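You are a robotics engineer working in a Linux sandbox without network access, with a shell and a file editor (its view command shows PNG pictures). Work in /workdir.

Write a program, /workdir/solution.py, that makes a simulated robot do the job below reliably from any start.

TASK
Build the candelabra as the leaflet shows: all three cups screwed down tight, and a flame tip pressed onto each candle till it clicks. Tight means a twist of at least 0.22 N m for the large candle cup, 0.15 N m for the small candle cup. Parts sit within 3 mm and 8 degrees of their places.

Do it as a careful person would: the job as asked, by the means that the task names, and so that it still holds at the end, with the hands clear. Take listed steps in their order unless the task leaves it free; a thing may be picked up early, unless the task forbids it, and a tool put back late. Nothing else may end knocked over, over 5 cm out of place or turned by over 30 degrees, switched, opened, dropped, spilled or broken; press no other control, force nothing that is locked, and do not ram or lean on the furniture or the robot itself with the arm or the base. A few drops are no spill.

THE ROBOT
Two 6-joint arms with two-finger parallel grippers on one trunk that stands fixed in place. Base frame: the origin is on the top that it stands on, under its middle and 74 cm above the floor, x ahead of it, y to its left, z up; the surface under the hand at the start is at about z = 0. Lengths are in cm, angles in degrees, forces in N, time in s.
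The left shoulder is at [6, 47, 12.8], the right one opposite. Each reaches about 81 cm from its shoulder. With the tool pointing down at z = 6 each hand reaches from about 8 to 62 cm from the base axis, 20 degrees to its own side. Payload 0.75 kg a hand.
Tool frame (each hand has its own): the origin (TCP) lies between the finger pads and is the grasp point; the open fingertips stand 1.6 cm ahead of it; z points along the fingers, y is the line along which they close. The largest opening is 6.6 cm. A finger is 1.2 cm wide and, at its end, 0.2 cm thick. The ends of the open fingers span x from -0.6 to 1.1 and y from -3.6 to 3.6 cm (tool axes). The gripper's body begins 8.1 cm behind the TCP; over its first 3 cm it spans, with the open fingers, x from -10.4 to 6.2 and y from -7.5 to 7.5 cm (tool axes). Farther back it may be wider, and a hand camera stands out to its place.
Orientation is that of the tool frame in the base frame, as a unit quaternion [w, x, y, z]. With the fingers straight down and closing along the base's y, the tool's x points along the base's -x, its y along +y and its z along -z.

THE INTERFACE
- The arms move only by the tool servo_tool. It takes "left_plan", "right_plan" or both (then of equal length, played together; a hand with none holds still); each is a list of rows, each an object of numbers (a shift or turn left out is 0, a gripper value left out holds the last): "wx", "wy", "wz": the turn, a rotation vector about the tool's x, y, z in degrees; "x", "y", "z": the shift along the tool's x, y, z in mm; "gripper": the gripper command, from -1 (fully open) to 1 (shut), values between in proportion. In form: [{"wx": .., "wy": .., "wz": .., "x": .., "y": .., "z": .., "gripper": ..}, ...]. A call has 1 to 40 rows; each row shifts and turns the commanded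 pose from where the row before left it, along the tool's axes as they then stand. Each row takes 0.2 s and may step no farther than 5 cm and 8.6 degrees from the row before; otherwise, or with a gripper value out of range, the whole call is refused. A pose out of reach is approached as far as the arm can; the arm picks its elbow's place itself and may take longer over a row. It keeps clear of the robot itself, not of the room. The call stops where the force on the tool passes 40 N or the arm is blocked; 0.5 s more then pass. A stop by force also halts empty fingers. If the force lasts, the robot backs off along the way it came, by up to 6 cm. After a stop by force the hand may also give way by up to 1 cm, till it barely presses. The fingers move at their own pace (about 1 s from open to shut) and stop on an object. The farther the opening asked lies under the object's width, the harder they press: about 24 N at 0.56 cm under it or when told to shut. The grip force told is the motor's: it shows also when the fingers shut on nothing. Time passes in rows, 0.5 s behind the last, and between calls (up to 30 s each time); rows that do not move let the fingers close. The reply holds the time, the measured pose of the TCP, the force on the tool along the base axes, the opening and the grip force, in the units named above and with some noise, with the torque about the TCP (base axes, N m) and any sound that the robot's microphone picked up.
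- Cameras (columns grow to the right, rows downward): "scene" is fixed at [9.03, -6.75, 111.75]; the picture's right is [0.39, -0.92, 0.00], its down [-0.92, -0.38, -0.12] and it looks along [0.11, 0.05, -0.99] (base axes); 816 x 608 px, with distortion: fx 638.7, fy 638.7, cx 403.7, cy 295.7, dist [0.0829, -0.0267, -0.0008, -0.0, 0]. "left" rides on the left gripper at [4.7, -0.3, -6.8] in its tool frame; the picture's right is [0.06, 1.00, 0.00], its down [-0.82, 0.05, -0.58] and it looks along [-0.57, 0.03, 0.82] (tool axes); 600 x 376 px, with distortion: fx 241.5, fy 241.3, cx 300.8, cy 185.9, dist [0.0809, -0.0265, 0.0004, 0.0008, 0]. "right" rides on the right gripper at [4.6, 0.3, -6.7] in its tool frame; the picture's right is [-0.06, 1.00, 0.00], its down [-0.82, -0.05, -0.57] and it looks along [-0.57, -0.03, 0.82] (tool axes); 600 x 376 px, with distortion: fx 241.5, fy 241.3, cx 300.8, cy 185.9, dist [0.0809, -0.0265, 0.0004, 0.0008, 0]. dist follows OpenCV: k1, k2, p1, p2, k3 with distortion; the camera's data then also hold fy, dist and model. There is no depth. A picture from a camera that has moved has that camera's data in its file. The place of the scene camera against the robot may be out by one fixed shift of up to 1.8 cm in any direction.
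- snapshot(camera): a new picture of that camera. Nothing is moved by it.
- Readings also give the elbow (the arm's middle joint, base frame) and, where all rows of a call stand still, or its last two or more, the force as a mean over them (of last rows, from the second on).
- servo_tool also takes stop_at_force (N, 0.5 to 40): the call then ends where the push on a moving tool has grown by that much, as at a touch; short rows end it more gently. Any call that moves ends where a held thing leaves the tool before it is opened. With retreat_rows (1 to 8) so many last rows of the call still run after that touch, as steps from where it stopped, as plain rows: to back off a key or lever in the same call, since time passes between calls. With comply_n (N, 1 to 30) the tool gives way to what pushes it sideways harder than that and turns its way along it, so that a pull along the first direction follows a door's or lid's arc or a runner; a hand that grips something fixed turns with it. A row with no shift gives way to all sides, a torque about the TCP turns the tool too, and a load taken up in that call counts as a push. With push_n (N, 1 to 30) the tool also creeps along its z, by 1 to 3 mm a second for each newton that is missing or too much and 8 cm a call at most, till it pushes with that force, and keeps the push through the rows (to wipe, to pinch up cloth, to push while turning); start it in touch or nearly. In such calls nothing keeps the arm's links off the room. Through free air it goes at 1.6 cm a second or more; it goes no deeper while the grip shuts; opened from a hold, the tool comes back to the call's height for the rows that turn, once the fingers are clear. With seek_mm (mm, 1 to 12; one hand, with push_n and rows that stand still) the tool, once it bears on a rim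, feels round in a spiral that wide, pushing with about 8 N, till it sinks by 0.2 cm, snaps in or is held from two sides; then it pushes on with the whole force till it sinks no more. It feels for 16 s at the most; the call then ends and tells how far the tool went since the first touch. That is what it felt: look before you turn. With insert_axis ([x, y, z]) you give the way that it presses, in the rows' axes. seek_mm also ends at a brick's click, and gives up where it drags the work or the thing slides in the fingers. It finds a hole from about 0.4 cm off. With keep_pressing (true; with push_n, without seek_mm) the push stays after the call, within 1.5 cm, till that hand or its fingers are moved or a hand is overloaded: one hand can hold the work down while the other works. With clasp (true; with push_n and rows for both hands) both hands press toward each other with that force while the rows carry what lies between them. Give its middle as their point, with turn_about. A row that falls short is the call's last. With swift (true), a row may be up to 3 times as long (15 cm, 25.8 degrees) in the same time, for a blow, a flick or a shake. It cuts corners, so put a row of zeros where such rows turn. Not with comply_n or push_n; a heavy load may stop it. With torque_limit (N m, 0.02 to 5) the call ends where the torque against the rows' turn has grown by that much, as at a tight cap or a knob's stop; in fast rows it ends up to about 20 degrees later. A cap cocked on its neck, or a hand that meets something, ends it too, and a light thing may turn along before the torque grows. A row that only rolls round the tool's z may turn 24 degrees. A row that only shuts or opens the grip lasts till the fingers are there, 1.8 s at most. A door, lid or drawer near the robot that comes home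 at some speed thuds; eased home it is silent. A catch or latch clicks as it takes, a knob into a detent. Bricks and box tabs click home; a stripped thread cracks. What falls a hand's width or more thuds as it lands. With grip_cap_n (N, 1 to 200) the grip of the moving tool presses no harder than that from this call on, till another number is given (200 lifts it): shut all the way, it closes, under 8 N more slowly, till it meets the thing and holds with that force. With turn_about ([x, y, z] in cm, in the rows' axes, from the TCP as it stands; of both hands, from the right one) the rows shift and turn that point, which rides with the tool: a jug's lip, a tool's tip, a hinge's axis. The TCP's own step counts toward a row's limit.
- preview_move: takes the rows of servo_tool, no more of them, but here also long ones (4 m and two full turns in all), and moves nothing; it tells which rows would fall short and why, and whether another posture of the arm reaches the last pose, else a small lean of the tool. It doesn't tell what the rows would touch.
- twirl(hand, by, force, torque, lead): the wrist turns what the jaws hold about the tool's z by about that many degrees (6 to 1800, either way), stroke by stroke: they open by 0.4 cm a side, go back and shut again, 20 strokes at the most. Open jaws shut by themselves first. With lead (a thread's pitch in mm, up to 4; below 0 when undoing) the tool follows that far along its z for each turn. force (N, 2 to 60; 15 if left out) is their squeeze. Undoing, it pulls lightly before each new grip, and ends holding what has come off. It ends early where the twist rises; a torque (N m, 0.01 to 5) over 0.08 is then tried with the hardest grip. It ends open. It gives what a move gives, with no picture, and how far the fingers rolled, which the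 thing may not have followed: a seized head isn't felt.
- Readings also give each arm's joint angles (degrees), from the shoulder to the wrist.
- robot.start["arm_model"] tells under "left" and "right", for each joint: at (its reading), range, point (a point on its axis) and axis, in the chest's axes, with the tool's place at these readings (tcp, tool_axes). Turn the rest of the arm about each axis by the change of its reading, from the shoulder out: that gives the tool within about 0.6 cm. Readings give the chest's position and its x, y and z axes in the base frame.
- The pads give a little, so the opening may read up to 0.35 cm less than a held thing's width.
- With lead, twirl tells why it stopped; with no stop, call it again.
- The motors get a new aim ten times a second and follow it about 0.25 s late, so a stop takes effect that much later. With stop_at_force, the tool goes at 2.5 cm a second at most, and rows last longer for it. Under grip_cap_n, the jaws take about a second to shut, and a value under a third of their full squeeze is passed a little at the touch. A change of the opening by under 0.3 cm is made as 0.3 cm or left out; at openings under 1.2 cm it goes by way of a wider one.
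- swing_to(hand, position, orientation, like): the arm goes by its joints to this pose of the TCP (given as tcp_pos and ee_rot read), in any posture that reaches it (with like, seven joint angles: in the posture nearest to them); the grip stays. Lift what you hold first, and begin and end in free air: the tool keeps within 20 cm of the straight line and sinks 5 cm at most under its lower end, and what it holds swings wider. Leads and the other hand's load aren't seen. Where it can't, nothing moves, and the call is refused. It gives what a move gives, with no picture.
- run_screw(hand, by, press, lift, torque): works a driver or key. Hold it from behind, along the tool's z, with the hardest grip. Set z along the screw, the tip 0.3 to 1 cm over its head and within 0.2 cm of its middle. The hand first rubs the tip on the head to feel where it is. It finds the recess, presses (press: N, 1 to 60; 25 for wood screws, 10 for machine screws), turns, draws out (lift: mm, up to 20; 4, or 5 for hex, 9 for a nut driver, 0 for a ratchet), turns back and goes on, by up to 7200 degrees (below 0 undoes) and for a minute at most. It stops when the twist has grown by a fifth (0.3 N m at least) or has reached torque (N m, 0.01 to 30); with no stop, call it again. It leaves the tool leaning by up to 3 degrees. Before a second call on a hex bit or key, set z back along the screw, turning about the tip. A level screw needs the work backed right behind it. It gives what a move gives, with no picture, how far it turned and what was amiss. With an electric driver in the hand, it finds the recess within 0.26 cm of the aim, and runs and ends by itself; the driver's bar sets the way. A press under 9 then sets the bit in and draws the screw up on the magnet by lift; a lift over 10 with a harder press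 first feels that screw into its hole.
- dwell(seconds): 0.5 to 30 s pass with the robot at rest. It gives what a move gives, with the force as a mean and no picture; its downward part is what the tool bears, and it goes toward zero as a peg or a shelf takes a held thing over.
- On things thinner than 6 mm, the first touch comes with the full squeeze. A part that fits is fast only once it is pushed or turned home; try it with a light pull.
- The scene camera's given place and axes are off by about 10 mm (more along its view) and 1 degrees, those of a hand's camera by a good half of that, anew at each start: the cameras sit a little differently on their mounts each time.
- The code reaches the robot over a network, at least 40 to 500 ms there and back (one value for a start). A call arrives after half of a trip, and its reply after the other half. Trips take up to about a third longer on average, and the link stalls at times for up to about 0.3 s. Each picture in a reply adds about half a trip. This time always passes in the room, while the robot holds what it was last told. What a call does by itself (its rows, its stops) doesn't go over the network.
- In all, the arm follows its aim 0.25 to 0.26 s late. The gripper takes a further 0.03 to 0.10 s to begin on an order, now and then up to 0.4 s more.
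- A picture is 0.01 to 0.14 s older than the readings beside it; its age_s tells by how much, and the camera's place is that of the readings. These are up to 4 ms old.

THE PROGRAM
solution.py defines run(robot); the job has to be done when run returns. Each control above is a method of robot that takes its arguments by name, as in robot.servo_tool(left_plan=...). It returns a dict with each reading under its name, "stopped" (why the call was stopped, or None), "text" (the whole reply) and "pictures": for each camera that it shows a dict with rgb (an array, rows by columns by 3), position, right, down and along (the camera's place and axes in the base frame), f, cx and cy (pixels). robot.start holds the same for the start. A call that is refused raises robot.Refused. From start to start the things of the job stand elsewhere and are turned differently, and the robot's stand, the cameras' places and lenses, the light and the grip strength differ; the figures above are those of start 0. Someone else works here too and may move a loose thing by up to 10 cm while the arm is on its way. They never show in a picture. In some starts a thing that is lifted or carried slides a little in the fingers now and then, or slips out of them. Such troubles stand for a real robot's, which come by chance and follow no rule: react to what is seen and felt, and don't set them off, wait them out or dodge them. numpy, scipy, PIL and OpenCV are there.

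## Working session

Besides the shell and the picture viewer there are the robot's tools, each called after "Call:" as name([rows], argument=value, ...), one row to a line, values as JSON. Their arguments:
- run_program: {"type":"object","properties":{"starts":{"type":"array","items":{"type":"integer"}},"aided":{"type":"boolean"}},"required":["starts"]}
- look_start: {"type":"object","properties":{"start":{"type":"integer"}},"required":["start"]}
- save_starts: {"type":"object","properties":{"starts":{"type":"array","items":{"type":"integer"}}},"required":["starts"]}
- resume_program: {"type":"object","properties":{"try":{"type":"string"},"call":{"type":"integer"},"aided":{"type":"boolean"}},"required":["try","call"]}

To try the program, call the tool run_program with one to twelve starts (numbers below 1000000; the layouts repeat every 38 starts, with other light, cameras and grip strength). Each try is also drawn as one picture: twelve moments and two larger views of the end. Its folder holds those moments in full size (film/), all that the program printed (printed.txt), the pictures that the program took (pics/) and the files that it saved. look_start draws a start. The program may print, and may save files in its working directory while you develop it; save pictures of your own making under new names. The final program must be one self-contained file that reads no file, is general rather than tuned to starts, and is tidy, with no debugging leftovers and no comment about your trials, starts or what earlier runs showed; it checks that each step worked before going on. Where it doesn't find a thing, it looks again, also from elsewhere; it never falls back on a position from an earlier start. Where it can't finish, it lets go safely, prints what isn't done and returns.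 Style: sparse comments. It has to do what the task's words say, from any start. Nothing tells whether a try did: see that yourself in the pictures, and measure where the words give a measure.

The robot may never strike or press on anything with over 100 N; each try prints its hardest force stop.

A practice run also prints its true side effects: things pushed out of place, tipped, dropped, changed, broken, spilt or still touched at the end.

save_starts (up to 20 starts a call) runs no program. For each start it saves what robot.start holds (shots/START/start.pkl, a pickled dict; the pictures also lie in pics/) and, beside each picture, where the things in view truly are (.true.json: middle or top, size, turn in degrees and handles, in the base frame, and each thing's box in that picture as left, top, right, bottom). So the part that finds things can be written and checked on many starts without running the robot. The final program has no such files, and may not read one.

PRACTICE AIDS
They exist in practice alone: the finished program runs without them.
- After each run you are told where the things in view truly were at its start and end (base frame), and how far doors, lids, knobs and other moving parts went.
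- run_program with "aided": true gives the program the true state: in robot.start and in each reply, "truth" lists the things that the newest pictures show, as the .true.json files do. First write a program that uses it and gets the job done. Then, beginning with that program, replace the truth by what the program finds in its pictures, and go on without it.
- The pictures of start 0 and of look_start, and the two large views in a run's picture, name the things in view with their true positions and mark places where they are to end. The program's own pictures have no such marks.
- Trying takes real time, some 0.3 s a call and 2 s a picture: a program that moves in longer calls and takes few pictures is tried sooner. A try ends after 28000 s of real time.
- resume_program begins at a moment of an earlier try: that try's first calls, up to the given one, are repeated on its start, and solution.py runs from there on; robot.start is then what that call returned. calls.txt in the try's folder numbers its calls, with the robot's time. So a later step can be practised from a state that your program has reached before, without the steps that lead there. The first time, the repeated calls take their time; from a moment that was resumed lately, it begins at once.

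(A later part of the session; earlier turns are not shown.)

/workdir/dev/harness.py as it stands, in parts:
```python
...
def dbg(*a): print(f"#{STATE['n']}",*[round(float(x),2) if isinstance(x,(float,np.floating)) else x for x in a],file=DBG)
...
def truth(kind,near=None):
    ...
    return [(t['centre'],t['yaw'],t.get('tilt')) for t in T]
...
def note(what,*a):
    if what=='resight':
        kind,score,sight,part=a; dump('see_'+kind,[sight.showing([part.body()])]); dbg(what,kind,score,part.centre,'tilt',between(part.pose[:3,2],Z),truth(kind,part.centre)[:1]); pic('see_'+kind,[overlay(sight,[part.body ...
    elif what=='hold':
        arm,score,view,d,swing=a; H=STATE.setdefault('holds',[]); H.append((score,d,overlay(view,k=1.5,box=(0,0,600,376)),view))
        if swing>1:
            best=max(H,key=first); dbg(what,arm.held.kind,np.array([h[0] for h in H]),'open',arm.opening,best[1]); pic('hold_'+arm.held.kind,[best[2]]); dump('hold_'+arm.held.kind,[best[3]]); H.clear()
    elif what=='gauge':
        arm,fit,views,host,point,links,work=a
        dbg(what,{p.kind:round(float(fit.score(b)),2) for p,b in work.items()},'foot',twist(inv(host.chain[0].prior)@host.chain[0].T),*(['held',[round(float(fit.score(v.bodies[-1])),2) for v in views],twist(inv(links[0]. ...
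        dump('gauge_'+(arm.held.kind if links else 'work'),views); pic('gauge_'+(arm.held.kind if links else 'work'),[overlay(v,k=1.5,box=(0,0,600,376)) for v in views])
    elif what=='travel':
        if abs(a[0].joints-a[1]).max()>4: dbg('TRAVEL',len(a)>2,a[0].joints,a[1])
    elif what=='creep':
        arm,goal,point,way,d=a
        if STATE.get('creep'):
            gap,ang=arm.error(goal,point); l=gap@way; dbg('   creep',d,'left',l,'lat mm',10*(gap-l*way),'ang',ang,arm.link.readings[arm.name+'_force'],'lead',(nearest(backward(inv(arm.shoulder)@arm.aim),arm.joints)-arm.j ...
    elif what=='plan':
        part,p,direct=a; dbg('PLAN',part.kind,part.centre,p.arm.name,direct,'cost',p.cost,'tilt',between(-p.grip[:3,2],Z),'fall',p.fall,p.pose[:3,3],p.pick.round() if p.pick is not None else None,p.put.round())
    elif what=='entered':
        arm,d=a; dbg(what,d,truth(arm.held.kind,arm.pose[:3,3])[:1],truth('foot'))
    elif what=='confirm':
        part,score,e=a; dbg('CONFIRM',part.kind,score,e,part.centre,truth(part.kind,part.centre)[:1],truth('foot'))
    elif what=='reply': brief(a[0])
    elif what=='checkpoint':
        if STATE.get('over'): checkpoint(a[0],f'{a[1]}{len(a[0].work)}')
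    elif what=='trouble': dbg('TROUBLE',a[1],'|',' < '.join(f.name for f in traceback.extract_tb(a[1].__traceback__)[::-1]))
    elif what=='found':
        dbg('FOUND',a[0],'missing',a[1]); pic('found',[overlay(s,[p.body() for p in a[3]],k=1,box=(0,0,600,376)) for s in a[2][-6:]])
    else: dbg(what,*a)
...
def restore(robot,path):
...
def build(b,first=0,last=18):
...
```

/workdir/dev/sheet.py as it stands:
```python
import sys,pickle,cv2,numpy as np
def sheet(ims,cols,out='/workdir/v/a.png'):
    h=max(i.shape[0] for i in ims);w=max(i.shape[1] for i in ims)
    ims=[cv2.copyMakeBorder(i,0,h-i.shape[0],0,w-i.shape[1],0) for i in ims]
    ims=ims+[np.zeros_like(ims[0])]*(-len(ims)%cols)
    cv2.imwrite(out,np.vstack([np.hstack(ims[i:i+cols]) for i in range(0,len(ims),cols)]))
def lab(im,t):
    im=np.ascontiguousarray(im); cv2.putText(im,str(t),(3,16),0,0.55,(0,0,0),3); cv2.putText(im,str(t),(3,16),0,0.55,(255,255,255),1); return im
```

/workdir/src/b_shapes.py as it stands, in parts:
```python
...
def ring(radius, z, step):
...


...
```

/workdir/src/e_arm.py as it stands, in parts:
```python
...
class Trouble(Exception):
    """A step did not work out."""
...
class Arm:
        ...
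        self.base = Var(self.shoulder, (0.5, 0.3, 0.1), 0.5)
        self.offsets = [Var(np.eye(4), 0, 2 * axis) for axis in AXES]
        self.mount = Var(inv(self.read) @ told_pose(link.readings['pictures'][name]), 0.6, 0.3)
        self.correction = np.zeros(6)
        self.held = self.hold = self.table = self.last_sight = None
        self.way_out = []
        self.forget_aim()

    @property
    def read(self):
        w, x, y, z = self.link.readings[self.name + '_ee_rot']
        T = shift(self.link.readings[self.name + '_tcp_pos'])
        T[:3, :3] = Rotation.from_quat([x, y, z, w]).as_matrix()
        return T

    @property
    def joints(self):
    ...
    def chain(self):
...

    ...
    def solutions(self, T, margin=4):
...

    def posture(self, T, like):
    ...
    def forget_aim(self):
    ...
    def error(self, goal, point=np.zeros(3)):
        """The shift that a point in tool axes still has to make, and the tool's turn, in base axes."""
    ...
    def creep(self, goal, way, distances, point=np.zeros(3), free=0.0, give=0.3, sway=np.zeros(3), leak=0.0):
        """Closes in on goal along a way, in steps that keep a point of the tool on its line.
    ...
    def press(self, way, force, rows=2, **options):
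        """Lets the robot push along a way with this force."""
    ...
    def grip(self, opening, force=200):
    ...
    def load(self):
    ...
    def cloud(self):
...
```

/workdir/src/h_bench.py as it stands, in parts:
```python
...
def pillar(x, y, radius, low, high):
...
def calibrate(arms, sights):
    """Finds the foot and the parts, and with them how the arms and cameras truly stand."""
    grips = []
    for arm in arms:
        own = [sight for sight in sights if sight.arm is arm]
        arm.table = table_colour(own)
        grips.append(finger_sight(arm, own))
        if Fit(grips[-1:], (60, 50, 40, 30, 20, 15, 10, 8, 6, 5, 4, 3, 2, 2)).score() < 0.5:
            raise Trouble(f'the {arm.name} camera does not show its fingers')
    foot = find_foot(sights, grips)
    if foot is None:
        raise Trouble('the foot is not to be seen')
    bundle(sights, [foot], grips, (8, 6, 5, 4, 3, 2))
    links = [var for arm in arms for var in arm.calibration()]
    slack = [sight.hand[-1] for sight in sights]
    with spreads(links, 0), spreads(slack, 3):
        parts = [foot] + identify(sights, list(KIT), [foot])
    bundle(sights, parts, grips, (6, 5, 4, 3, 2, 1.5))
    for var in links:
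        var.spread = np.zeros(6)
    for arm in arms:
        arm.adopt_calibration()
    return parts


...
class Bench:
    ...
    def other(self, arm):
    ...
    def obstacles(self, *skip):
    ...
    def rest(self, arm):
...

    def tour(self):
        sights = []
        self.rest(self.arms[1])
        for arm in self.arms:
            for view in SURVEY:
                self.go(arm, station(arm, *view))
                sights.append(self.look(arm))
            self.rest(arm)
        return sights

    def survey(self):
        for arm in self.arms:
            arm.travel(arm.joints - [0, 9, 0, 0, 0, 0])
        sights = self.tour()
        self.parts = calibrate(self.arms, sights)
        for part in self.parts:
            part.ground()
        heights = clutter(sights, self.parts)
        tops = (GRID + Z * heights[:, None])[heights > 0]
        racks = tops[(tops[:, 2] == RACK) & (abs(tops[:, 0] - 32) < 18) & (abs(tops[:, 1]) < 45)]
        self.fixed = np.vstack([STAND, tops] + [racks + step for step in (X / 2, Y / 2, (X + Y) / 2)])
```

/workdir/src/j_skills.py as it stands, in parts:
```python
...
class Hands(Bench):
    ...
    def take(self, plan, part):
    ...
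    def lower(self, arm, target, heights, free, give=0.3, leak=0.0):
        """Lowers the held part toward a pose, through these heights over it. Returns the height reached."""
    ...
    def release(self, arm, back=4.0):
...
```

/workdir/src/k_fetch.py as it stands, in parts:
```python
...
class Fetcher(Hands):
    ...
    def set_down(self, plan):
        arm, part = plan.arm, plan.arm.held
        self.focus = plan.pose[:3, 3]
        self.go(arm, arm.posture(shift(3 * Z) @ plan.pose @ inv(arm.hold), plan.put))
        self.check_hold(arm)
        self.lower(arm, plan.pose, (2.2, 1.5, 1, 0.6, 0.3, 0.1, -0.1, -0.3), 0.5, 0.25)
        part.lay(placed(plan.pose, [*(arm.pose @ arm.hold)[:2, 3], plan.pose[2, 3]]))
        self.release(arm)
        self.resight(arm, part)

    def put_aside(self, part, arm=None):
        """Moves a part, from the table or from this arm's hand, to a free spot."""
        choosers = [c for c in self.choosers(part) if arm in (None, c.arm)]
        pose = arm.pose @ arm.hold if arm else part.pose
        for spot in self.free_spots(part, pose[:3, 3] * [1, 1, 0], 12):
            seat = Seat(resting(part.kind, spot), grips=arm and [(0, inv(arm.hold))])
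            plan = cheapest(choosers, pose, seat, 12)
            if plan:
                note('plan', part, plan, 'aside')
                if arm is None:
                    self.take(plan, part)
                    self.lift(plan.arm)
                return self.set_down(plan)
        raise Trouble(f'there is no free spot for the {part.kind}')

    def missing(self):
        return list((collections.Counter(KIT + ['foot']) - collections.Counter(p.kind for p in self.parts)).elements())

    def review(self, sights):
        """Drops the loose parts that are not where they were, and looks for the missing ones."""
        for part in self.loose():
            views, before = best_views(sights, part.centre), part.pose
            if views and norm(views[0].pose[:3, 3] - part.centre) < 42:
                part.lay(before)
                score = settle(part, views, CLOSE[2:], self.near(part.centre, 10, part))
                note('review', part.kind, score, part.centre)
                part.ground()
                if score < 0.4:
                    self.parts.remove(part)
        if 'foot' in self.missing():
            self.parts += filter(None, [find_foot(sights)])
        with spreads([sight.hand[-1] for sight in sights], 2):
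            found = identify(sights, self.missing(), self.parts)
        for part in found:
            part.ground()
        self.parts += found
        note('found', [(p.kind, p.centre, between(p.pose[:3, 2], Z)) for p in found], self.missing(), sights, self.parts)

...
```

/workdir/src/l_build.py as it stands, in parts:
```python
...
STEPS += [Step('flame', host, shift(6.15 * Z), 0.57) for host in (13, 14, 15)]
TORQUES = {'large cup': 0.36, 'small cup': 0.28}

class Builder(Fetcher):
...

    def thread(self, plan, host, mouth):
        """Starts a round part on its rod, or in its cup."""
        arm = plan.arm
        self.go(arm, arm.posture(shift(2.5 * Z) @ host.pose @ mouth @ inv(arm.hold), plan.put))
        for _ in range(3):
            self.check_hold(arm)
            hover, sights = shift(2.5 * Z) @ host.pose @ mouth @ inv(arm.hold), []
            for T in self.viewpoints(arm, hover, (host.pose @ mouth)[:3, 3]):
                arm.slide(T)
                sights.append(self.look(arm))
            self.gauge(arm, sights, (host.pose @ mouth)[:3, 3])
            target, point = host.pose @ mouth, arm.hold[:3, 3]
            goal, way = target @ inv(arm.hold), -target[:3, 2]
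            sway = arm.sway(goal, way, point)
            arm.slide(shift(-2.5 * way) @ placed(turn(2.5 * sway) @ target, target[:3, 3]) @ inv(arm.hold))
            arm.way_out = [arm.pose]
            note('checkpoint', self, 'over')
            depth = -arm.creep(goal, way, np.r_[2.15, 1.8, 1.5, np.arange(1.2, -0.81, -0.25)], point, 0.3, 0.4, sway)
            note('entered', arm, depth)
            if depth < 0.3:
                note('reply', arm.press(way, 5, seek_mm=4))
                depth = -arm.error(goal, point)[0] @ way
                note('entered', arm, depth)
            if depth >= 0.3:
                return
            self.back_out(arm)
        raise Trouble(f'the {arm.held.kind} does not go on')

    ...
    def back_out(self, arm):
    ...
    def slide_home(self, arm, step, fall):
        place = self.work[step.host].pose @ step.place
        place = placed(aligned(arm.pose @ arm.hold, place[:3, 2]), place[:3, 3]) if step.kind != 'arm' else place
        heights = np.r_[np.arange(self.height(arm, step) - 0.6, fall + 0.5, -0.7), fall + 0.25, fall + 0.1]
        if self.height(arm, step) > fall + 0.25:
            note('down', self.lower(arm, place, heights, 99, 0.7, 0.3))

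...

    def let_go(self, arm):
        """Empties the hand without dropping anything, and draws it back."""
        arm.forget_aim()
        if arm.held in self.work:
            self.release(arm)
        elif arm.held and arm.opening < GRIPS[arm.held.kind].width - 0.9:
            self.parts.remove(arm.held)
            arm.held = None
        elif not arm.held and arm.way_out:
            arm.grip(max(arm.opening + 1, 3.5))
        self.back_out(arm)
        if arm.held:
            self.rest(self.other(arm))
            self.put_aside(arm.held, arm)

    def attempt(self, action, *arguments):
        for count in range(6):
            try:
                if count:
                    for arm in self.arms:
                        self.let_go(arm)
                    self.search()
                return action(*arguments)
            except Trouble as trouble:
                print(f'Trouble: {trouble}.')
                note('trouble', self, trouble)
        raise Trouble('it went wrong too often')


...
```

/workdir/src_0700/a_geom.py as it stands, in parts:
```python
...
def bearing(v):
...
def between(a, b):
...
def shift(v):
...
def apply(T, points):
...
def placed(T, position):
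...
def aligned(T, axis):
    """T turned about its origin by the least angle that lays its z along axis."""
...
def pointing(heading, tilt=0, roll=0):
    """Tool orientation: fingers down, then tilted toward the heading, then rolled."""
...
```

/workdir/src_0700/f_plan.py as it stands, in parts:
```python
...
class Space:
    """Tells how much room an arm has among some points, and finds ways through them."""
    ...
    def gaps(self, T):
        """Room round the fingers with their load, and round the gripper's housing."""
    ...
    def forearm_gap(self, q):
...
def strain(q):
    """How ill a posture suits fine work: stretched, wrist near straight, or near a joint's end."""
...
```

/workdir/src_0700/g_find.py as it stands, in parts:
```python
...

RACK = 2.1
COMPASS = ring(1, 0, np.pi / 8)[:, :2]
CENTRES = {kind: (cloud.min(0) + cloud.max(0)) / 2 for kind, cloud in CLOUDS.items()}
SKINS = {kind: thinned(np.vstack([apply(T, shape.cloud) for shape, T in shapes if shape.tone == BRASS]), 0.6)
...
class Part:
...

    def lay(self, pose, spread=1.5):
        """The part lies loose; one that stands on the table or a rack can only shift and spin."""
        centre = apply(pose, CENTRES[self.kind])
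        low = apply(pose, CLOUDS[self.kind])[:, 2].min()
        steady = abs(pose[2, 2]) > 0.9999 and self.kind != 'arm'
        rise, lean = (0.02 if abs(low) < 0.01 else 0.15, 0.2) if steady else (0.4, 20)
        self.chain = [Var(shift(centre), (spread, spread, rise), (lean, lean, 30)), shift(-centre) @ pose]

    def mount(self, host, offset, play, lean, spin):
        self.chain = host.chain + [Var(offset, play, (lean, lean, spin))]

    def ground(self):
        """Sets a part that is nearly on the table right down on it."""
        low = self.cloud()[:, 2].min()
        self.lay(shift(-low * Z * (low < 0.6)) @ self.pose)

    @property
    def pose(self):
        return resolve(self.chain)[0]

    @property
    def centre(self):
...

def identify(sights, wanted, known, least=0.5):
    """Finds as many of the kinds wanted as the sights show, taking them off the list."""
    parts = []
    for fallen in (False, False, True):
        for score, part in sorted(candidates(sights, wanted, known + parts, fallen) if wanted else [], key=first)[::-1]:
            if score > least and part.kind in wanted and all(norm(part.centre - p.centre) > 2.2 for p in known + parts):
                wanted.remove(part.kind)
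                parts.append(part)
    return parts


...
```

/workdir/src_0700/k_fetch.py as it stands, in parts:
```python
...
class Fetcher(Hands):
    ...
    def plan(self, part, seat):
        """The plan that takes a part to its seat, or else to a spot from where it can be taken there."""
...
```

```bash
cd /workdir; cat > dev/ed.py <<'EOF'
def sub(f,a,b,n=1):
    import glob
    f=glob.glob(f'/workdir/src/{f}_*.py')[0] if len(f)==1 else f
    s=open(f).read(); assert a in s,(f,a); open(f,'w').write(s.replace(a,b,n))
def cut(f,a,b,new):
    import glob
    f=glob.glob(f'/workdir/src/{f}_*.py')[0] if len(f)==1 else f
    s=open(f).read(); i=s.index(a); j=s.index(b,i+1) if b else len(s); open(f,'w').write(s[:i]+new+s[j:])
EOF
cd dev; python - <<'EOF'
from ed import *
cut('g','    def lay(self','    def mount(','''    def lay(self, pose, spread=1.5):
        """The part lies loose; one that stands on the table or a rack can only shift and spin."""
        middle = CENTRES[self.kind]
        steady = abs(pose[2, 2]) > 0.9999 and self.kind != 'arm'
        low = apply(pose, CLOUDS[self.kind])[:, 2].min()
        rise, lean = (0.03 if low < 0.01 or self.kind in RACKED else 0.15, 0.2) if steady else (0.4, 20)
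        spin = 20 * (self.kind in ('hub', 'arm'))
        self.chain = [Var(shift(apply(pose, middle)), (spread, spread, rise)),
                      Var(placed(pose, 0), 0, (lean, lean, spin)), shift(-middle)]

''')
cut('g','    def ground(self','    @property','''    def ground(self):
        """Sets a part that is nearly on the table, or on its rack, right down on it."""
        pose = self.pose
        if abs(pose[2, 2]) > 0.997 and self.kind != 'arm':
            pose = aligned(pose, Z * np.sign(pose[2, 2]))
        low = apply(pose, CLOUDS[self.kind])[:, 2].min()
        floor = 0 if low < 0.6 else RACKED.get(self.kind, low) if abs(low - RACK) < 0.5 else low
        self.lay(shift((floor - low) * Z) @ pose)

''')
sub('g',"RACK = 2.1\n","RACK = 2.1\nRACKED = {'large pan': 2.03, 'small pan': 2.03, 'flame': 2.2}\n")
sub('g','''def identify(sights, wanted, known, least=0.5):''','''def identify(sights, wanted, known, passes=(False, False, True)):''')
sub('g',"for fallen in (False, False, True):","for fallen in passes:")
sub('g',"score > least","score > 0.5")
sub('h',"identify(sights, list(KIT), [foot])","identify(sights, list(KIT), [foot], (False, False))")
sub('h','''    def tour(self):''','''    def missing(self):
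        return list((collections.Counter(KIT + ['foot']) - collections.Counter(p.kind for p in self.parts)).elements())

    def tour(self):''')
cut('k','    def missing(','    def review(','')
sub('h','''        for part in self.parts:
            part.ground()
''','''        self.parts += identify(sights, self.missing(), self.parts, (False, True))
        for part in self.parts:
            part.ground()
''')
sub('l',"note('down', self.lower(arm, place, heights, 99, 0.7, 0.3))","note('down', self.lower(arm, place, heights, 99, 0.7 if step.host else 1.3, 0.3))")
sub('l',"fall + 0.5, -0.7)","fall + 0.5, -0.6)")
sub('l','''        self.go(arm, arm.posture(shift(2.5 * Z) @ host.pose @ mouth @ inv(arm.hold), plan.put))
''','''        self.go(arm, arm.posture(shift(2.5 * Z) @ host.pose @ mouth @ inv(arm.hold), plan.put))
        if arm.held.kind in BRACED:
            self.brace(self.other(arm), (host.pose @ mouth)[:3, 3])
''')
sub('l','''    def thread(self''','''    def brace(self, arm, load):
        """Holds the foot down with shut fingertips, away from the point where the other hand works."""
        foot, options = self.work[0].pose[:3, 3], []
        busy = np.vstack([pillar(*load[:2], 4, load[2], load[2] + 7), pillar(*load[:2], 10, load[2] + 7, load[2] + 18)])
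        still = Space(arm, self.obstacles(self.work[0]), 0)
        moving = Space(arm, np.vstack([busy, self.other(arm).cloud()]), 0)
        for spot in foot + ring(3.9, 1.72, 1.4):
            for aside, tilt, roll in itertools.product((-35, 0, 35), (25, 35, 45), range(0, 360, 45)):
                T = placed(pointing(bearing(foot - spot) + aside, tilt, roll), spot) @ shift(-1.6 * Z)
                cost = 0.04 * (spot - foot)[:2] @ (load - foot)[:2] + (tilt / 45) ** 2
                options += [(cost + strain(q) + 3 * (q[4] < 0), T, q) for q in arm.solutions(T)]
        best = np.inf, None, None
        for cost, T, q in sorted(options, key=first):
            if cost + 1.5 > best[0]:
                break
            above = shift(2.5 * Z) @ T
            room = min(still.gaps(T)[1], *still.gaps(above), still.forearm_gap(q), min(moving.gaps(above)) - 1,
                       moving.forearm_gap(q) - 2)
            if room > 1 and cost + 4.5 / min(room, 3) < best[0]:
                best = cost + 4.5 / min(room, 3), T, q
        _, T, q = best
        if T is None:
            raise Trouble(f'the {arm.name} hand finds no place to hold the foot down')
        arm.grip(0)
        self.go(arm, arm.posture(shift(2.5 * Z) @ T, q))
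        arm.way_out = [shift(2.5 * Z) @ T]
        arm.creep(T, -Z, (1.7, 1, 0.5, 0.2, 0), 1.6 * Z)
        arm.press(-Z, 10, 15, keep_pressing=True)
        note('braced', arm, best[0], T, q)

    def thread(self''')
sub('l',"TORQUES = {","BRACED = ('large cup', 'small pan', 'small cup', 'flame')\nTORQUES = {")
sub('l','''        self.take(plan, part)
        return plan.arm, step.fall and 1''','''        self.take(plan, part)
        if step.kind in BRACED:
            self.brace(self.other(plan.arm), part.pose[:3, 3])
        return plan.arm, step.fall and 1''')
sub('l','''        self.release(arm)
        part.chain[-1].prior''','''        self.release(arm)
        self.back_out(self.other(arm))
        part.chain[-1].prior''')
cut('l','    def let_go(self','    def attempt(','''    def let_go(self):
        """Empties the hands without dropping anything, and draws them back."""
        for arm in sorted(self.arms, key=lambda arm: not arm.held):
            arm.forget_aim()
            if arm.held in self.work:
                self.release(arm)
            elif arm.held and arm.opening < max(0.3, GRIPS[arm.held.kind].width - 0.9):
                self.parts.remove(arm.held)
                arm.held = None
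            elif not arm.held and arm.way_out and arm.opening > 0.3:
                arm.grip(min(arm.opening + 1.5, WIDEST))
            self.back_out(arm)
        for arm in self.arms:
            if arm.held:
                self.rest(self.other(arm))
                self.put_aside(arm.held, arm)

''')
sub('l','''                    for arm in self.arms:
                        self.let_go(arm)
''','''                    self.let_go()
''')
sub('/workdir/dev/harness.py',"    elif what=='reply'","""    elif what=='braced':
        arm,c,T,q=a; dbg(what,arm.name,c,q.round(),'tilt',between(T[:3,2],-Z),'err',*arm.error(T,1.6*Z),arm.link.readings[arm.name+'_force'],truth('foot'))
    elif what=='reply'""")
EOF
cd ..; cat > solution.py <<'EOF'
import sys; sys.path.insert(0,'/workdir/dev')
from harness import *
def run(robot):
    try:
        STATE.update(keep=False,over=True,dump=('pan','arm','hub','work')); b=restore(robot,'033_start14/ck_5.pkl')
        build(b,6,6); STATE['creep']=True; build(b,7,7)
    except Exception: dbg(traceback.format_exc()); print('failed')
EOF
cd dev; python - <<'EOF'
from core import *
import core
core.note=print
b,n=pickle.load(open('/workdir/runs/033_start14/ck_5.pkl','rb'))
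class Stop(Exception): pass
def go(a,q): print(q, time.time()-t); raise Stop
b.go=go
for a in b.arms: a.grip=lambda *a:0
t=time.time()
try: b.brace(b.arms[1],b.work[0].pose[:3,3]+[0,0,19.7])
except Stop: pass
EOF
```

```text
[59.98 35.44 82.94 50.17 58.89 35.96] 4.08315896987915
```

Call:
resume_program(try="033_start14", call=476, aided=true)

```text
start 14: the program ran to its end; ended at 1065 s after 196 calls; force stops 0; side effects: cd arm1 is still touched; picture: runs/035_start14/film.png
truly, at the start (base frame, cm): candelabra foot middle [17.0, -17.0, 9.9], turned 1.0 degrees; vase column middle [14.1, -3.0, 2.4], turned -129.0 degrees; column bead middle [19.3, -31.5, 1.0], turned -48.0 degrees; arm hub middle [14.4, 8.6, 1.4], turned 112.0 degrees; upper column middle [34.8, 8.3, 2.8], turned 10.0 degrees; large drip pan middle [31.4, -18.5, 2.6], turned -88.0 degrees; candle arm middle [42.6, 7.1, 0.7], turned -82.0 degrees; small drip pan middle [31.7, -27.0, 2.6], turned -88.0 degrees; candle arm middle [27.2, 0.8, 1.5], turned -155.0 degrees; small drip pan middle [31.1, -10.0, 2.6], turned -88.0 degrees; battery candle middle [43.5, -34.9, 3.4], turned 134.0 degrees; battery candle middle [23.4, -37.4, 3.4], turned 114.0 degrees; battery candle middle [29.5, -47.1, 3.4], turned 12.0 degrees; large candle cup middle [3.6, 30.0, 1.7], turned -69.0 degrees; small candle cup middle [35.9, -40.5, 1.7], turned -82.0 degrees; small candle cup middle [45.1, -12.7, 1.7], turned 12.0 degrees
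truly, at the end (base frame, cm): candelabra foot middle [20.6, 9.7, 9.9], turned 4.0 degrees; vase column middle [20.6, 9.7, 5.4], turned 157.0 degrees; arm hub middle [20.6, 9.8, 11.2], turned -28.0 degrees; upper column middle [20.5, 9.7, 15.4], turned 72.0 degrees; large drip pan middle [20.7, 9.7, 18.7], turned 0.0 degrees; candle arm middle [29.3, 6.5, 18.0], turned -20.0 degrees; small drip pan middle [31.7, -27.1, 2.6], turned -88.0 degrees; candle arm middle [27.2, 0.8, 1.5], turned -155.0 degrees; small drip pan middle [31.0, -10.2, 2.6], turned -88.0 degrees; battery candle middle [43.5, -34.9, 3.4], turned 134.0 degrees; battery candle middle [23.4, -37.4, 3.4], turned 114.0 degrees; battery candle middle [29.5, -47.1, 3.4], turned 12.0 degrees; large candle cup middle [20.6, 9.7, 20.3], turned -92.0 degrees; small candle cup middle [35.9, -40.5, 1.7], turned -82.0 degrees; small candle cup middle [45.1, -12.7, 1.7], turned 12.0 degrees; flame tip middle [20.9, 34.7, 3.7], turned -75.0 degrees
Trouble: the right hand finds no place to look from.
Trouble: the right hand finds no place to look from.
Trouble: there is no free spot for the arm.
Trouble: there is no free spot for the arm.
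Trouble: there is no free spot for the arm.
Trouble: there is no free spot for the arm.
failed
```

```bash
cd /workdir; grep -v creep runs/035_start14/debug.txt | cut -c1-260 | head -70
```

```text
#476 PLAN large cup [ 3.97 30.17  1.7 ] left True cost 1.16 tilt 0.0 fall 0.0 [19.93  9.01 18.61] [-97. -21. 152.   2.  50.  36.] [-70.   9.  80.   2.  92.  48.]
#479 resight large cup 0.83 [ 3.97 30.1   1.7 ] tilt 0.03 [([3.6, 30.0, 1.7], -69.0, 0)]
#483 resight large cup 0.75 [ 3.97 30.09  1.7 ] tilt 0.08 [([3.6, 30.0, 1.7], -69.0, 0)]
#489 reached -0.04 (array([-0.07,  0.05,  0.04]), array([ 0.03,  0.33, -0.14]))
#496 hold large cup [0.81 0.8  0.76] open 3.26 [-0.09 -0.   -0.05  0.58  0.1  -0.  ]
#506 braced right 3.38 [60. 38. 84. 52. 57. 33.] tilt 45.0 err [ 0.   -0.1  -0.08] [-1.21 -0.18 -0.02] [0.5, -6.2, 13.4] [([19.9, 9.3, 9.9], 11.0, 0)]
#507 hold large cup [0.76 0.74 0.7 ] open 3.26 [ 0.    0.    0.   -0.14 -0.02  0.  ]
#513 gauge {'foot': 0.54, 'upper column': 0.06, 'large pan': 0.49} foot [ 0.02  0.26 -0.17  0.28  0.4   0.  ] held [0.81, 0.72] [ 0.    0.    0.   -0.13 -0.03  0.  ] doubt [0.22 0.65 0.32]
#516 CHECKPOINT over6 cpu 6.7 t 765.3
#528 entered 0.4 [([19.9, 9.4, 20.8], -55.0, 0)] [([19.9, 9.4, 9.9], 11.0, 0)]
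#529 stroke 100.1 [0.18]
#535 regrip [-0.12  0.05  0.45] [ 0.17 -0.24 -0.29]
#538 stroke 399.9 [0.18, 0.14]
#543 regrip [0.57 0.18 1.55] [-0.15 -0.2  -0.41]
#546 stroke 698.5 [0.18, 0.14, 0.2]
#553 regrip [-0.49  0.14 -2.22] [ 0.2   0.09 -0.31]
#556 stroke 997.7 [0.18, 0.14, 0.2, 0.15]
#561 regrip [0.65 0.36 0.06] [ 0.27 -0.01 -0.41]
#564 stroke 1296.1 [0.18, 0.14, 0.2, 0.15, 0.17]
#570 regrip [ 0.06  0.29 -0.46] [-0.23 -0.11 -0.47]
#572 STOP servo_tool stopped in row 30 (left hand): the torque grew by the amount asked; the commanded pose is now the measured one
#573 fine 24.6 0.26 0.17
#574 fine 26.6 0.26 0.17
#575 fine 28.2 0.42 0.17
#576 fine 30.2 0.47 0.17
#577 fine 32.1 0.5 0.17
#578 fine 34.2 0.44 0.17
#579 fine 36.2 0.49 0.17
#580 fine 38.2 0.51 0.17
#581 fine 40.0 0.57 0.17
#582 fine 41.8 0.57 0.17
#596 gauge {'foot': 0.2, 'upper column': 0.7, 'large cup': 0.76, 'large pan': 0.78} foot [ 0.64  0.55  0.24 -0.07 -0.09  0.  ]
#596 CONFIRM large cup 0.76 [-0.    0.01  0.04 -0.29 -0.19 -0.  ] [20.79  9.61 20.42] [([20.6, 9.6, 20.3], -91.0, 0)] [([20.6, 9.6, 9.9], 4.0, 0)]
#597 CHECKPOINT 6 cpu 8.32 t 920.0
#597 PLAN arm [42.73  6.78  0.86] left True cost 2.98 tilt 80.0 fall 0.0 [22.44  8.97 10.31] [-56.  41.  69.  16.  62. 107.] [-36.  18. 116. -91.  74. 131.]
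#601 resight arm 0.76 [42.72  6.84  0.56] tilt 89.77 [([42.6, 7.1, 0.7], -82.0, 90)]
#605 resight arm 0.74 [42.71  6.81  0.67] tilt 90.33 [([42.6, 7.1, 0.7], -82.0, 90)]
#611 reached 0.09 (array([-0.13,  0.05, -0.11]), array([ 0.32,  0.32, -0.05]))
#618 hold arm [0.71 0.67 0.64] open 1.66 [-0.2   0.03  0.08  0.07 -0.51 -0.49]
#621 hold arm [0.69 0.67 0.63] open 1.66 [ 0.05 -0.02 -0.   -0.4  -1.09 -0.29]
#622 TROUBLE the right hand finds no place to look from | vantage < plug < bring < fit < attempt
#622 PLAN arm [42.71  6.81  0.78] left aside cost 1.7 tilt 78.4 fall 0.0 [ 15.31 -12.58   0.46] [-34.  19. 105. -86.  75. 123.] [ -81.   35.   79.   -7.   58. -137.]
#626 hold arm [0.81 0.8  0.77] open 1.66 [-0.02  0.    0.03 -0.02 -0.14  0.4 ]
#638 resight arm 0.8 [14.22 -7.71  0.55] tilt 91.09 [([14.2, -7.8, 0.7], 151.0, 90)]
#638 slow route 4.92
#646 review small cup 0.87 [ 45.09 -13.24   1.7 ]
#646 review arm 0.86 [27.19  0.54  1.4 ]
#646 review candle 0.71 [ 23.04 -37.81   3.36]
#646 review candle 0.59 [ 29.05 -47.64   3.36]
#646 review arm 0.88 [14.15 -7.94  0.79]
#646 review small pan 0.85 [ 30.9  -10.46   2.56]
#646 FOUND [] missing []
#646 PLAN arm [14.15 -7.94  0.77] left True cost 3.38 tilt 80.0 fall 0.0 [22.44  8.97 10.31] [-79.  37.  76. -11.  62.  44.] [-35.  18. 116. -91.  74. -47.]
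#651 resight arm 0.76 [14.17 -7.84  0.61] tilt 89.15 [([14.2, -7.8, 0.7], 151.0, 90)]
#655 resight arm 0.71 [14.15 -7.86  0.65] tilt 89.74 [([14.2, -7.8, 0.7], 151.0, 90)]
#661 reached -0.12 (array([ 0.13, -0.02,  0.1 ]), array([ 0.3 ,  0.12, -0.14]))
#668 hold arm [0.67 0.64 0.58] open 1.66 [-0.08  0.01 -0.25 -0.07 -0.73 -0.46]
#672 hold arm [0.78 0.76 0.7 ] open 1.66 [-0.01 -0.    0.01 -0.08 -0.62 -0.3 ]
#672 TROUBLE the right hand finds no place to look from | vantage < plug < bring < fit < attempt
#672 TROUBLE there is no free spot for the arm | put_aside < let_go < attempt
#672 TROUBLE there is no free spot for the arm | put_aside < let_go < attempt
#672 TROUBLE there is no free spot for the arm | put_aside < let_go < attempt
#672 TROUBLE there is no free spot for the arm | put_aside < let_go < attempt
#672 Traceback (most recent call last):
  File "solution.py", line 6, in run
                                       ~~~~~^^^^^^^
  File "/workdir/dev/harness.py", line 79, in build
    b.attempt(b.fit,n) if n else b.attempt(b.prepare)
    ~~~~~~~~~^^^^^^^^^
  File "/workdir/src/l_build.py", line 307, in attempt
```

```bash
cd /workdir; wc -l src/*.py dev/*.py; cat solution.py; cat src/a_geom.py src/b_shapes.py src/c_parts.py
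```

```text
    94 src/a_geom.py
   126 src/b_shapes.py
    66 src/c_parts.py
   215 src/d_vision.py
   287 src/e_arm.py
   106 src/f_plan.py
   257 src/g_find.py
   149 src/h_bench.py
   113 src/i_grasp.py
   125 src/j_skills.py
   150 src/k_fetch.py
   310 src/l_build.py
    44 dev/core.py
     8 dev/ed.py
    52 dev/fing.py
    80 dev/harness.py
    50 dev/kin.py
    83 dev/lib.py
    12 dev/models.py
    52 dev/prof.py
    13 dev/replay.py
     8 dev/sheet.py
    11 dev/show.py
    17 dev/t1.py
    28 dev/t10.py
    24 dev/t11.py
     9 dev/t12.py
    14 dev/t13.py
    14 dev/t14.py
    36 dev/t15.py
    13 dev/t16.py
    17 dev/t17.py
    34 dev/t18.py
    26 dev/t19.py
    34 dev/t2.py
     9 dev/t20.py
    37 dev/t21.py
     6 dev/t22.py
    12 dev/t23.py
     8 dev/t24.py
    15 dev/t25.py
    15 dev/t26.py
    20 dev/t27.py
    20 dev/t3.py
    11 dev/t4.py
    16 dev/t5.py
    16 dev/t6.py
     9 dev/t7.py
    34 dev/t8.py
    21 dev/t9.py
    88 dev/vis.py
  3014 total
import sys; sys.path.insert(0,'/workdir/dev')
from harness import *
def run(robot):
    try:
        STATE.update(keep=False,over=True,dump=('pan','arm','hub','work')); b=restore(robot,'033_start14/ck_5.pkl')
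        build(b,6,6); STATE['creep']=True; build(b,7,7)
    except Exception: dbg(traceback.format_exc()); print('failed')
"""Builds the candelabra. Lengths are in cm, angles in degrees, poses are 4x4 matrices."""
import collections
import contextlib
import copy
import itertools

import cv2
import numpy as np
from numpy.linalg import norm
from scipy import ndimage, optimize
from scipy.spatial import ConvexHull, cKDTree
from scipy.spatial.transform import Rotation

X, Y, Z = np.eye(3)


def first(row):
    return row[0]


def unit(v):
    return v / np.maximum(norm(v, axis=-1, keepdims=True), 1e-12)


def wrap(angle):
    return (angle + 180) % 360 - 180


def bearing(v):
    return np.degrees(np.arctan2(v[1], v[0]))


def between(a, b):
    return np.degrees(np.arccos(np.clip(unit(a) @ unit(b), -1, 1)))


def shift(v):
    T = np.eye(4)
    T[:3, 3] = v
    return T


def turn(v):
    T = np.eye(4)
    T[:3, :3] = cv2.Rodrigues(np.radians(v, dtype=float))[0]
    return T


def motion(v):
    return shift(v[:3]) @ turn(v[3:])


def twist(T):
    return np.r_[T[:3, 3], Rotation.from_matrix(T[:3, :3]).as_rotvec(degrees=True)]


def inv(T):
    out = np.eye(4)
    out[:3, :3] = T[:3, :3].T
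    out[:3, 3] = -T[:3, 3] @ T[:3, :3]
    return out


def apply(T, points):
    return points @ T[:3, :3].T + T[:3, 3]


def placed(T, position):
    out = T.copy()
    out[:3, 3] = position
    return out


def aligned(T, axis):
    """T turned about its origin by the least angle that lays its z along axis."""
    return placed(turn(unit(np.cross(T[:3, 2], axis)) * between(T[:3, 2], axis)) @ T, T[:3, 3])


def blend(A, B, t):
    return A @ motion(twist(inv(A) @ B) * t)


def pointing(heading, tilt=0, roll=0):
    """Tool orientation: fingers down, then tilted toward the heading, then rolled."""
    return turn(Z * heading) @ turn(Y * (180 - tilt)) @ turn(Z * roll)


def corners(*spans):
    return np.array(list(itertools.product(*spans)), float)


def along(a, b, step):
    n = max(1, int(np.ceil(norm(b - a) / step)))
    return a + (b - a) * ((np.arange(n) + 0.5) / n)[:, None]
# ---------------------------------------------------------------- shapes
# edges() gives rows of: point, tangent, outward direction, 1 if on the silhouette.
# A tone weighs log red, green and blue so that the material stands out from the table.

BRASS, IVORY, DARK, STEEL = (0, 120, -120), (-200, 0, 200), (-20, -20, -20), (0, 0, 0)


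class Lathe:
    """A body turned about z from an anticlockwise (radius, height) profile."""

    def __init__(self, profile, tone=BRASS):
        self.profile, self.tone = np.array(profile, float), tone
        self.next = np.roll(self.profile, -1, 0)
        self.tangent = unit(self.next - self.profile)
        self.normal = self.tangent[:, ::-1] * [1, -1]
        (_, self.low), (self.radius, self.high) = self.profile.min(0), self.profile.max(0)
        section = np.zeros((int((self.high - self.low) * 100) + 21, int(self.radius * 100) + 11), np.uint8)
        cv2.fillPoly(section, [np.round((self.profile - [0, self.low - 0.1]) * 1600).astype(np.int32)], 1, shift=4)
        self.section = cv2.erode(section, np.ones((5, 5), np.uint8)) > 0
        rings = np.vstack([self.profile] + [along(a, b, 0.7) for a, b in zip(self.profile, self.next)])
        self.cloud = thinned(np.vstack([ring(r, z, 0.3) for r, z in rings]), 0.45)

    def edges(self, eye, step):
        far, side = np.hypot(eye[0], eye[1]) + 1e-9, np.arctan2(eye[1], eye[0])
        rows = []
        for a, b, t, n, m in zip(self.profile, self.next, self.tangent, self.normal, np.roll(self.normal, 1, 0)):
            if a[0] > 0:
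                c, s, _ = ring(1, 0, min(step / a[0], 0.5)).T
                gap = eye[0] * c + eye[1] * s - a[0]
                before, after = (k[0] * gap + k[1] * (eye[2] - a[1]) > 0 for k in (m, n))
                rim = (before != after) & (m[0] * n[1] > m[1] * n[0])
                keep = rim | (before & after & (m @ n < 0.6))
                out, one = unit(m + n), np.ones_like(c)
                rows.append(np.column_stack([a[0] * c, a[0] * s, a[1] * one, -s, c, 0 * one,
                                             out[0] * c, out[0] * s, out[1] * one, rim])[keep])
            graze = (n[0] * a[0] - n[1] * (eye[2] - a[1])) / (n[0] * far) if n[0] > 0.01 else 1
            if abs(graze) < 1:
                r, z = along(a, b, step).T
                for angle in (side + np.arccos(graze), side - np.arccos(graze)):
                    c, s = np.cos(angle), np.sin(angle)
                    rest = [t[0] * c, t[0] * s, t[1], n[0] * c, n[0] * s, n[1], 1]
                    rows.append(np.column_stack([r * c, r * s, z, np.tile(rest, (len(r), 1))]))
        return np.vstack(rows)

    def hides(self, points, eye):
        d = unit(eye - points)
        a = (d[:, :2] ** 2).sum(1) + 1e-9
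        b = (d[:, :2] * points[:, :2]).sum(1)
        root = np.sqrt(np.maximum(b * b - a * ((points[:, :2] ** 2).sum(1) - self.radius ** 2), 0))
        slab = np.sort((np.array([self.low, self.high]) - points[:, 2:]) / (d[:, 2:] + 1e-9), 1)
        first = np.maximum(np.maximum((-b - root) / a, slab[:, 0]), 0.04)
        last = np.minimum(np.minimum((root - b) / a, slab[:, 1]), norm(eye - points, axis=1))
        hit = last > first
        t = np.linspace(first[hit], last[hit], 32).T
        P = points[hit, None] + d[hit, None] * t[..., None]
        hit[hit] = self.section[((P[..., 2] - self.low) * 100 + 10.5).astype(int),
                                (np.hypot(P[..., 0], P[..., 1]) * 100 + 0.5).astype(int)].any(1)
        return hit


class Hull:
    """A convex body round some points."""

    def __init__(self, points, tone=BRASS):
        self.points, self.tone = np.array(points, float), tone
        hull, self.box = ConvexHull(self.points), (self.points.min(0), self.points.max(0))
        self.planes = np.unique(hull.equations.round(6), axis=0)
        self.creases = []
        for i, j in ((i, j) for i, row in enumerate(hull.neighbors) for j in row if j > i):
            m, n = hull.equations[[i, j], :3]
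            if m @ n < 0.99999:
                self.creases.append((*self.points[np.intersect1d(hull.simplices[i], hull.simplices[j])], m, n))
        self.cloud = np.vstack([self.points] + [along(a, b, 1.0) for a, b, _, _ in self.creases])

    def edges(self, eye, step):
        rows = [np.zeros((0, 10))]
        for a, b, m, n in self.creases:
            front = int(m @ (eye - a) > 0) + int(n @ (eye - a) > 0)
            if front == 1 or (front == 2 and m @ n < 0.8):
                P = along(a, b, step)
                rows.append(np.column_stack([P, np.tile([*unit(b - a), *unit(m + n), front == 1], (len(P), 1))]))
        return np.vstack(rows)

    def distance(self, points):
        """A lower bound, below zero inside."""
        faces = (points @ self.planes[:, :3].T + self.planes[:, 3]).max(-1)
        return np.where(faces > 0, np.maximum(faces, norm(points - points.clip(*self.box), axis=-1)), faces)

    def hides(self, points, eye, margin=-0.01):
        start = points @ self.planes[:, :3].T + self.planes[:, 3] - margin
        rate = (eye - points) @ self.planes[:, :3].T + 1e-12
        t = -start / rate
        return np.where(rate < 0, t, 0).max(1).clip(0) < np.where(rate > 0, t, 1).min(1).clip(None, 1)


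class Tube:
    """A round bar bent along a line of points."""

    def __init__(self, line, radius, tone=BRASS):
        self.line, self.radius, self.tone = np.array(line, float), radius, tone
        self.core = self.spine(0.15)[0]
        self.cloud = np.vstack([self.core[::3] + d * radius for d in (X, -X, Y, -Y, Z, -Z)])

    def spine(self, step):
        runs = [(along(a, b, step), unit(b - a)) for a, b in zip(self.line, self.line[1:])]
        return np.vstack([P for P, _ in runs]), np.vstack([np.tile(t, (len(P), 1)) for P, t in runs])

    def edges(self, eye, step):
        P, t = self.spine(step)
        n = unit(np.cross(t, eye - P))
        return np.vstack([np.column_stack([P + s * n * self.radius, t, s * n, np.ones(len(P))]) for s in (1, -1)])

    def hides(self, points, eye):
        d = unit(eye - points)
        t = d @ self.core.T - (d * points).sum(1, keepdims=True)
        miss = (self.core ** 2).sum(1) - 2 * points @ self.core.T + (points ** 2).sum(1, keepdims=True) - t * t
        return ((t > 0) & (miss < (self.radius - 0.02) ** 2)).any(1)


def ring(radius, z, step):
    angle = np.linspace(0, 2 * np.pi, max(1, int(np.ceil(2 * np.pi * radius / step))), endpoint=False)
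    return np.column_stack([radius * np.cos(angle), radius * np.sin(angle), np.full(len(angle), z)])


def thinned(points, cell):
    return points[np.unique(np.floor(points / cell + 0.5), axis=0, return_index=True)[1]]
# ---------------------------------------------------------------- the parts
# Each stands upright on its origin. A candle arm's origin is the end of its peg, and it reaches along x.

BORE, SOCKET, STUD = 0.43, 1.76, 6.36


def bored(*profile):
    return [(BORE, 0), *profile, (BORE, profile[-1][1])]


def turned(*lathes):
    return [(lathe, np.eye(4)) for lathe in lathes]


def pan(radius, bore):
    return turned(Lathe([(bore, 0), (1.05, 0), (radius, 0.45), (radius, 1.08), (radius - 0.17, 1.08),
                         (radius - 0.17, 0.55), (1.05, 0.38), (bore, 0.38)]))


def cup(radius, bore):
    return turned(Lathe([(bore, 0), (0.79, 0), (0.79, 0.68), (radius, 1.2), (radius, 3.05), (radius + 0.15, 3.32),
                         (radius + 0.15, 3.4), (1.13, 3.4), (1.13, 1.5), (0, 1.5), (0, 1), (bore, 1)]))


SHAPES = {
    'foot': turned(Lathe([(0, 0), (6, 0), (6, 0.6), (5.5, 0.92), (4.75, 1.2), (4.75, 1.42), (1.7, 2.5), (1.7, 3), (0, 3)]),
                   Lathe([(0, 3), (0.39, 3), (0.39, 19.6), (0.3, 19.7), (0, 19.7)], STEEL)),
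    'vase': turned(Lathe(bored((1.6, 0), (1.6, 0.4), (0.95, 0.8), (1.72, 1.8), (1.88, 2.5), (1.73, 3.1), (0.92, 4.25),
                               (1.3, 4.5), (1.3, 4.8)))),
    'bead': turned(Lathe(bored((0.9, 0), (1.45, 0.42), (1.6, 1), (1.45, 1.58), (0.9, 2)))),
    'hub': turned(Lathe(bored((2.5, 0), (2.7, 0.2), (2.7, 2.55), (2.5, 2.75))))
    + [(Hull(corners((-0.41, 0.41), (-0.41, 0.41), (2.74, 2.755)), DARK), shift(X * x)) for x in (SOCKET, -SOCKET)],
    'upper column': turned(Lathe(bored((1.1, 0), (1.1, 0.4), (0.75, 0.8), (1.04, 2), (1.05, 3.6), (0.76, 5),
                                       (1.1, 5.3), (1.1, 5.6)))),
    'large pan': pan(2.9, 0.44),
    'arm': turned(Hull(corners((-0.4, 0.4), (-0.4, 0.4), (0, 2.95))),
                  Tube([(0, 0, 2.95), (0.17, 0, 3.5), (0.53, 0, 3.8), (1.32, 0, 4.05), (3.42, 0, 2.99), (4.69, 0, 2.91),
                        (5.89, 0, 3.27), (STUD, 0, 3.9)], 0.38))
    + [(Lathe([(0, 3.79), (0.46, 3.79), (0.9, 4.2), (0.9, 5.18), (0, 5.18)]), shift(X * STUD)),
       (Lathe([(0, 5.18), (0.29, 5.18), (0.29, 6.63), (0, 6.63)], STEEL), shift(X * STUD))],
    'small pan': pan(2.3, 0.34),
    'large cup': cup(1.65, 0.4),
    'small cup': cup(1.35, 0.3),
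    'candle': turned(Lathe([(0, 0), (1, 0), (1, 6.15), (0, 6.15)], IVORY),
                     Lathe([(0, 6.15), (0.29, 6.15), (0.29, 6.72), (0, 6.72)], DARK)),
    'flame': turned(Lathe([(0, 0), (0.7, 0), (0.7, 1), (0.76, 1.42), (0.47, 2.25), (0.12, 3), (0, 3)])),
}


CLOUDS = {kind: np.vstack([apply(T, shape.cloud) for shape, T in shapes]) for kind, shapes in SHAPES.items()}

# The gripper in tool axes. A finger's y counts from the side of the opening.
FINGER_END = [(0.85, 0, 1.6), (-0.2, 0, 1.6)] + [(x, y, -2.5) for x in (1.68, -1.63) for y in (0.39, 1.75)]
FINGER_ROOT = FINGER_END[2:] + [(x, y, z) for x, z in ((2.9, -4), (2.9, -6.5), (-2.6, -5), (-2.4, -7))
                                for y in (0.45, 2.6)]
FINGERS = [[(Hull(np.array(points) * [1, side, 1], DARK), side) for side in (1, -1)]
           for points in (FINGER_END, FINGER_ROOT)]
BOXES = np.array([[(-2.4, 2.4), (-7.5, 7.5), (-9.4, -6.9)], [(-10.4, -2), (-2.4, 2.4), (-13.6, -8.3)],
                  [(2, 6.3), (-1.2, 1.2), (-9.5, -6)], [(-3.2, 3.2), (-3.5, 3.5), (-23, -9)]])
HOUSING = turned(*(Hull(corners(*box), DARK) for box in BOXES))
FOREARM = np.array([[(-3.5, 3.5), (-4, 4), (-4, 32)]])
WIDEST = 6.6


def fingers(opening, pieces=FINGERS):
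    return [(hull, shift(Y * side * opening / 2)) for piece in pieces for hull, side in piece]
```

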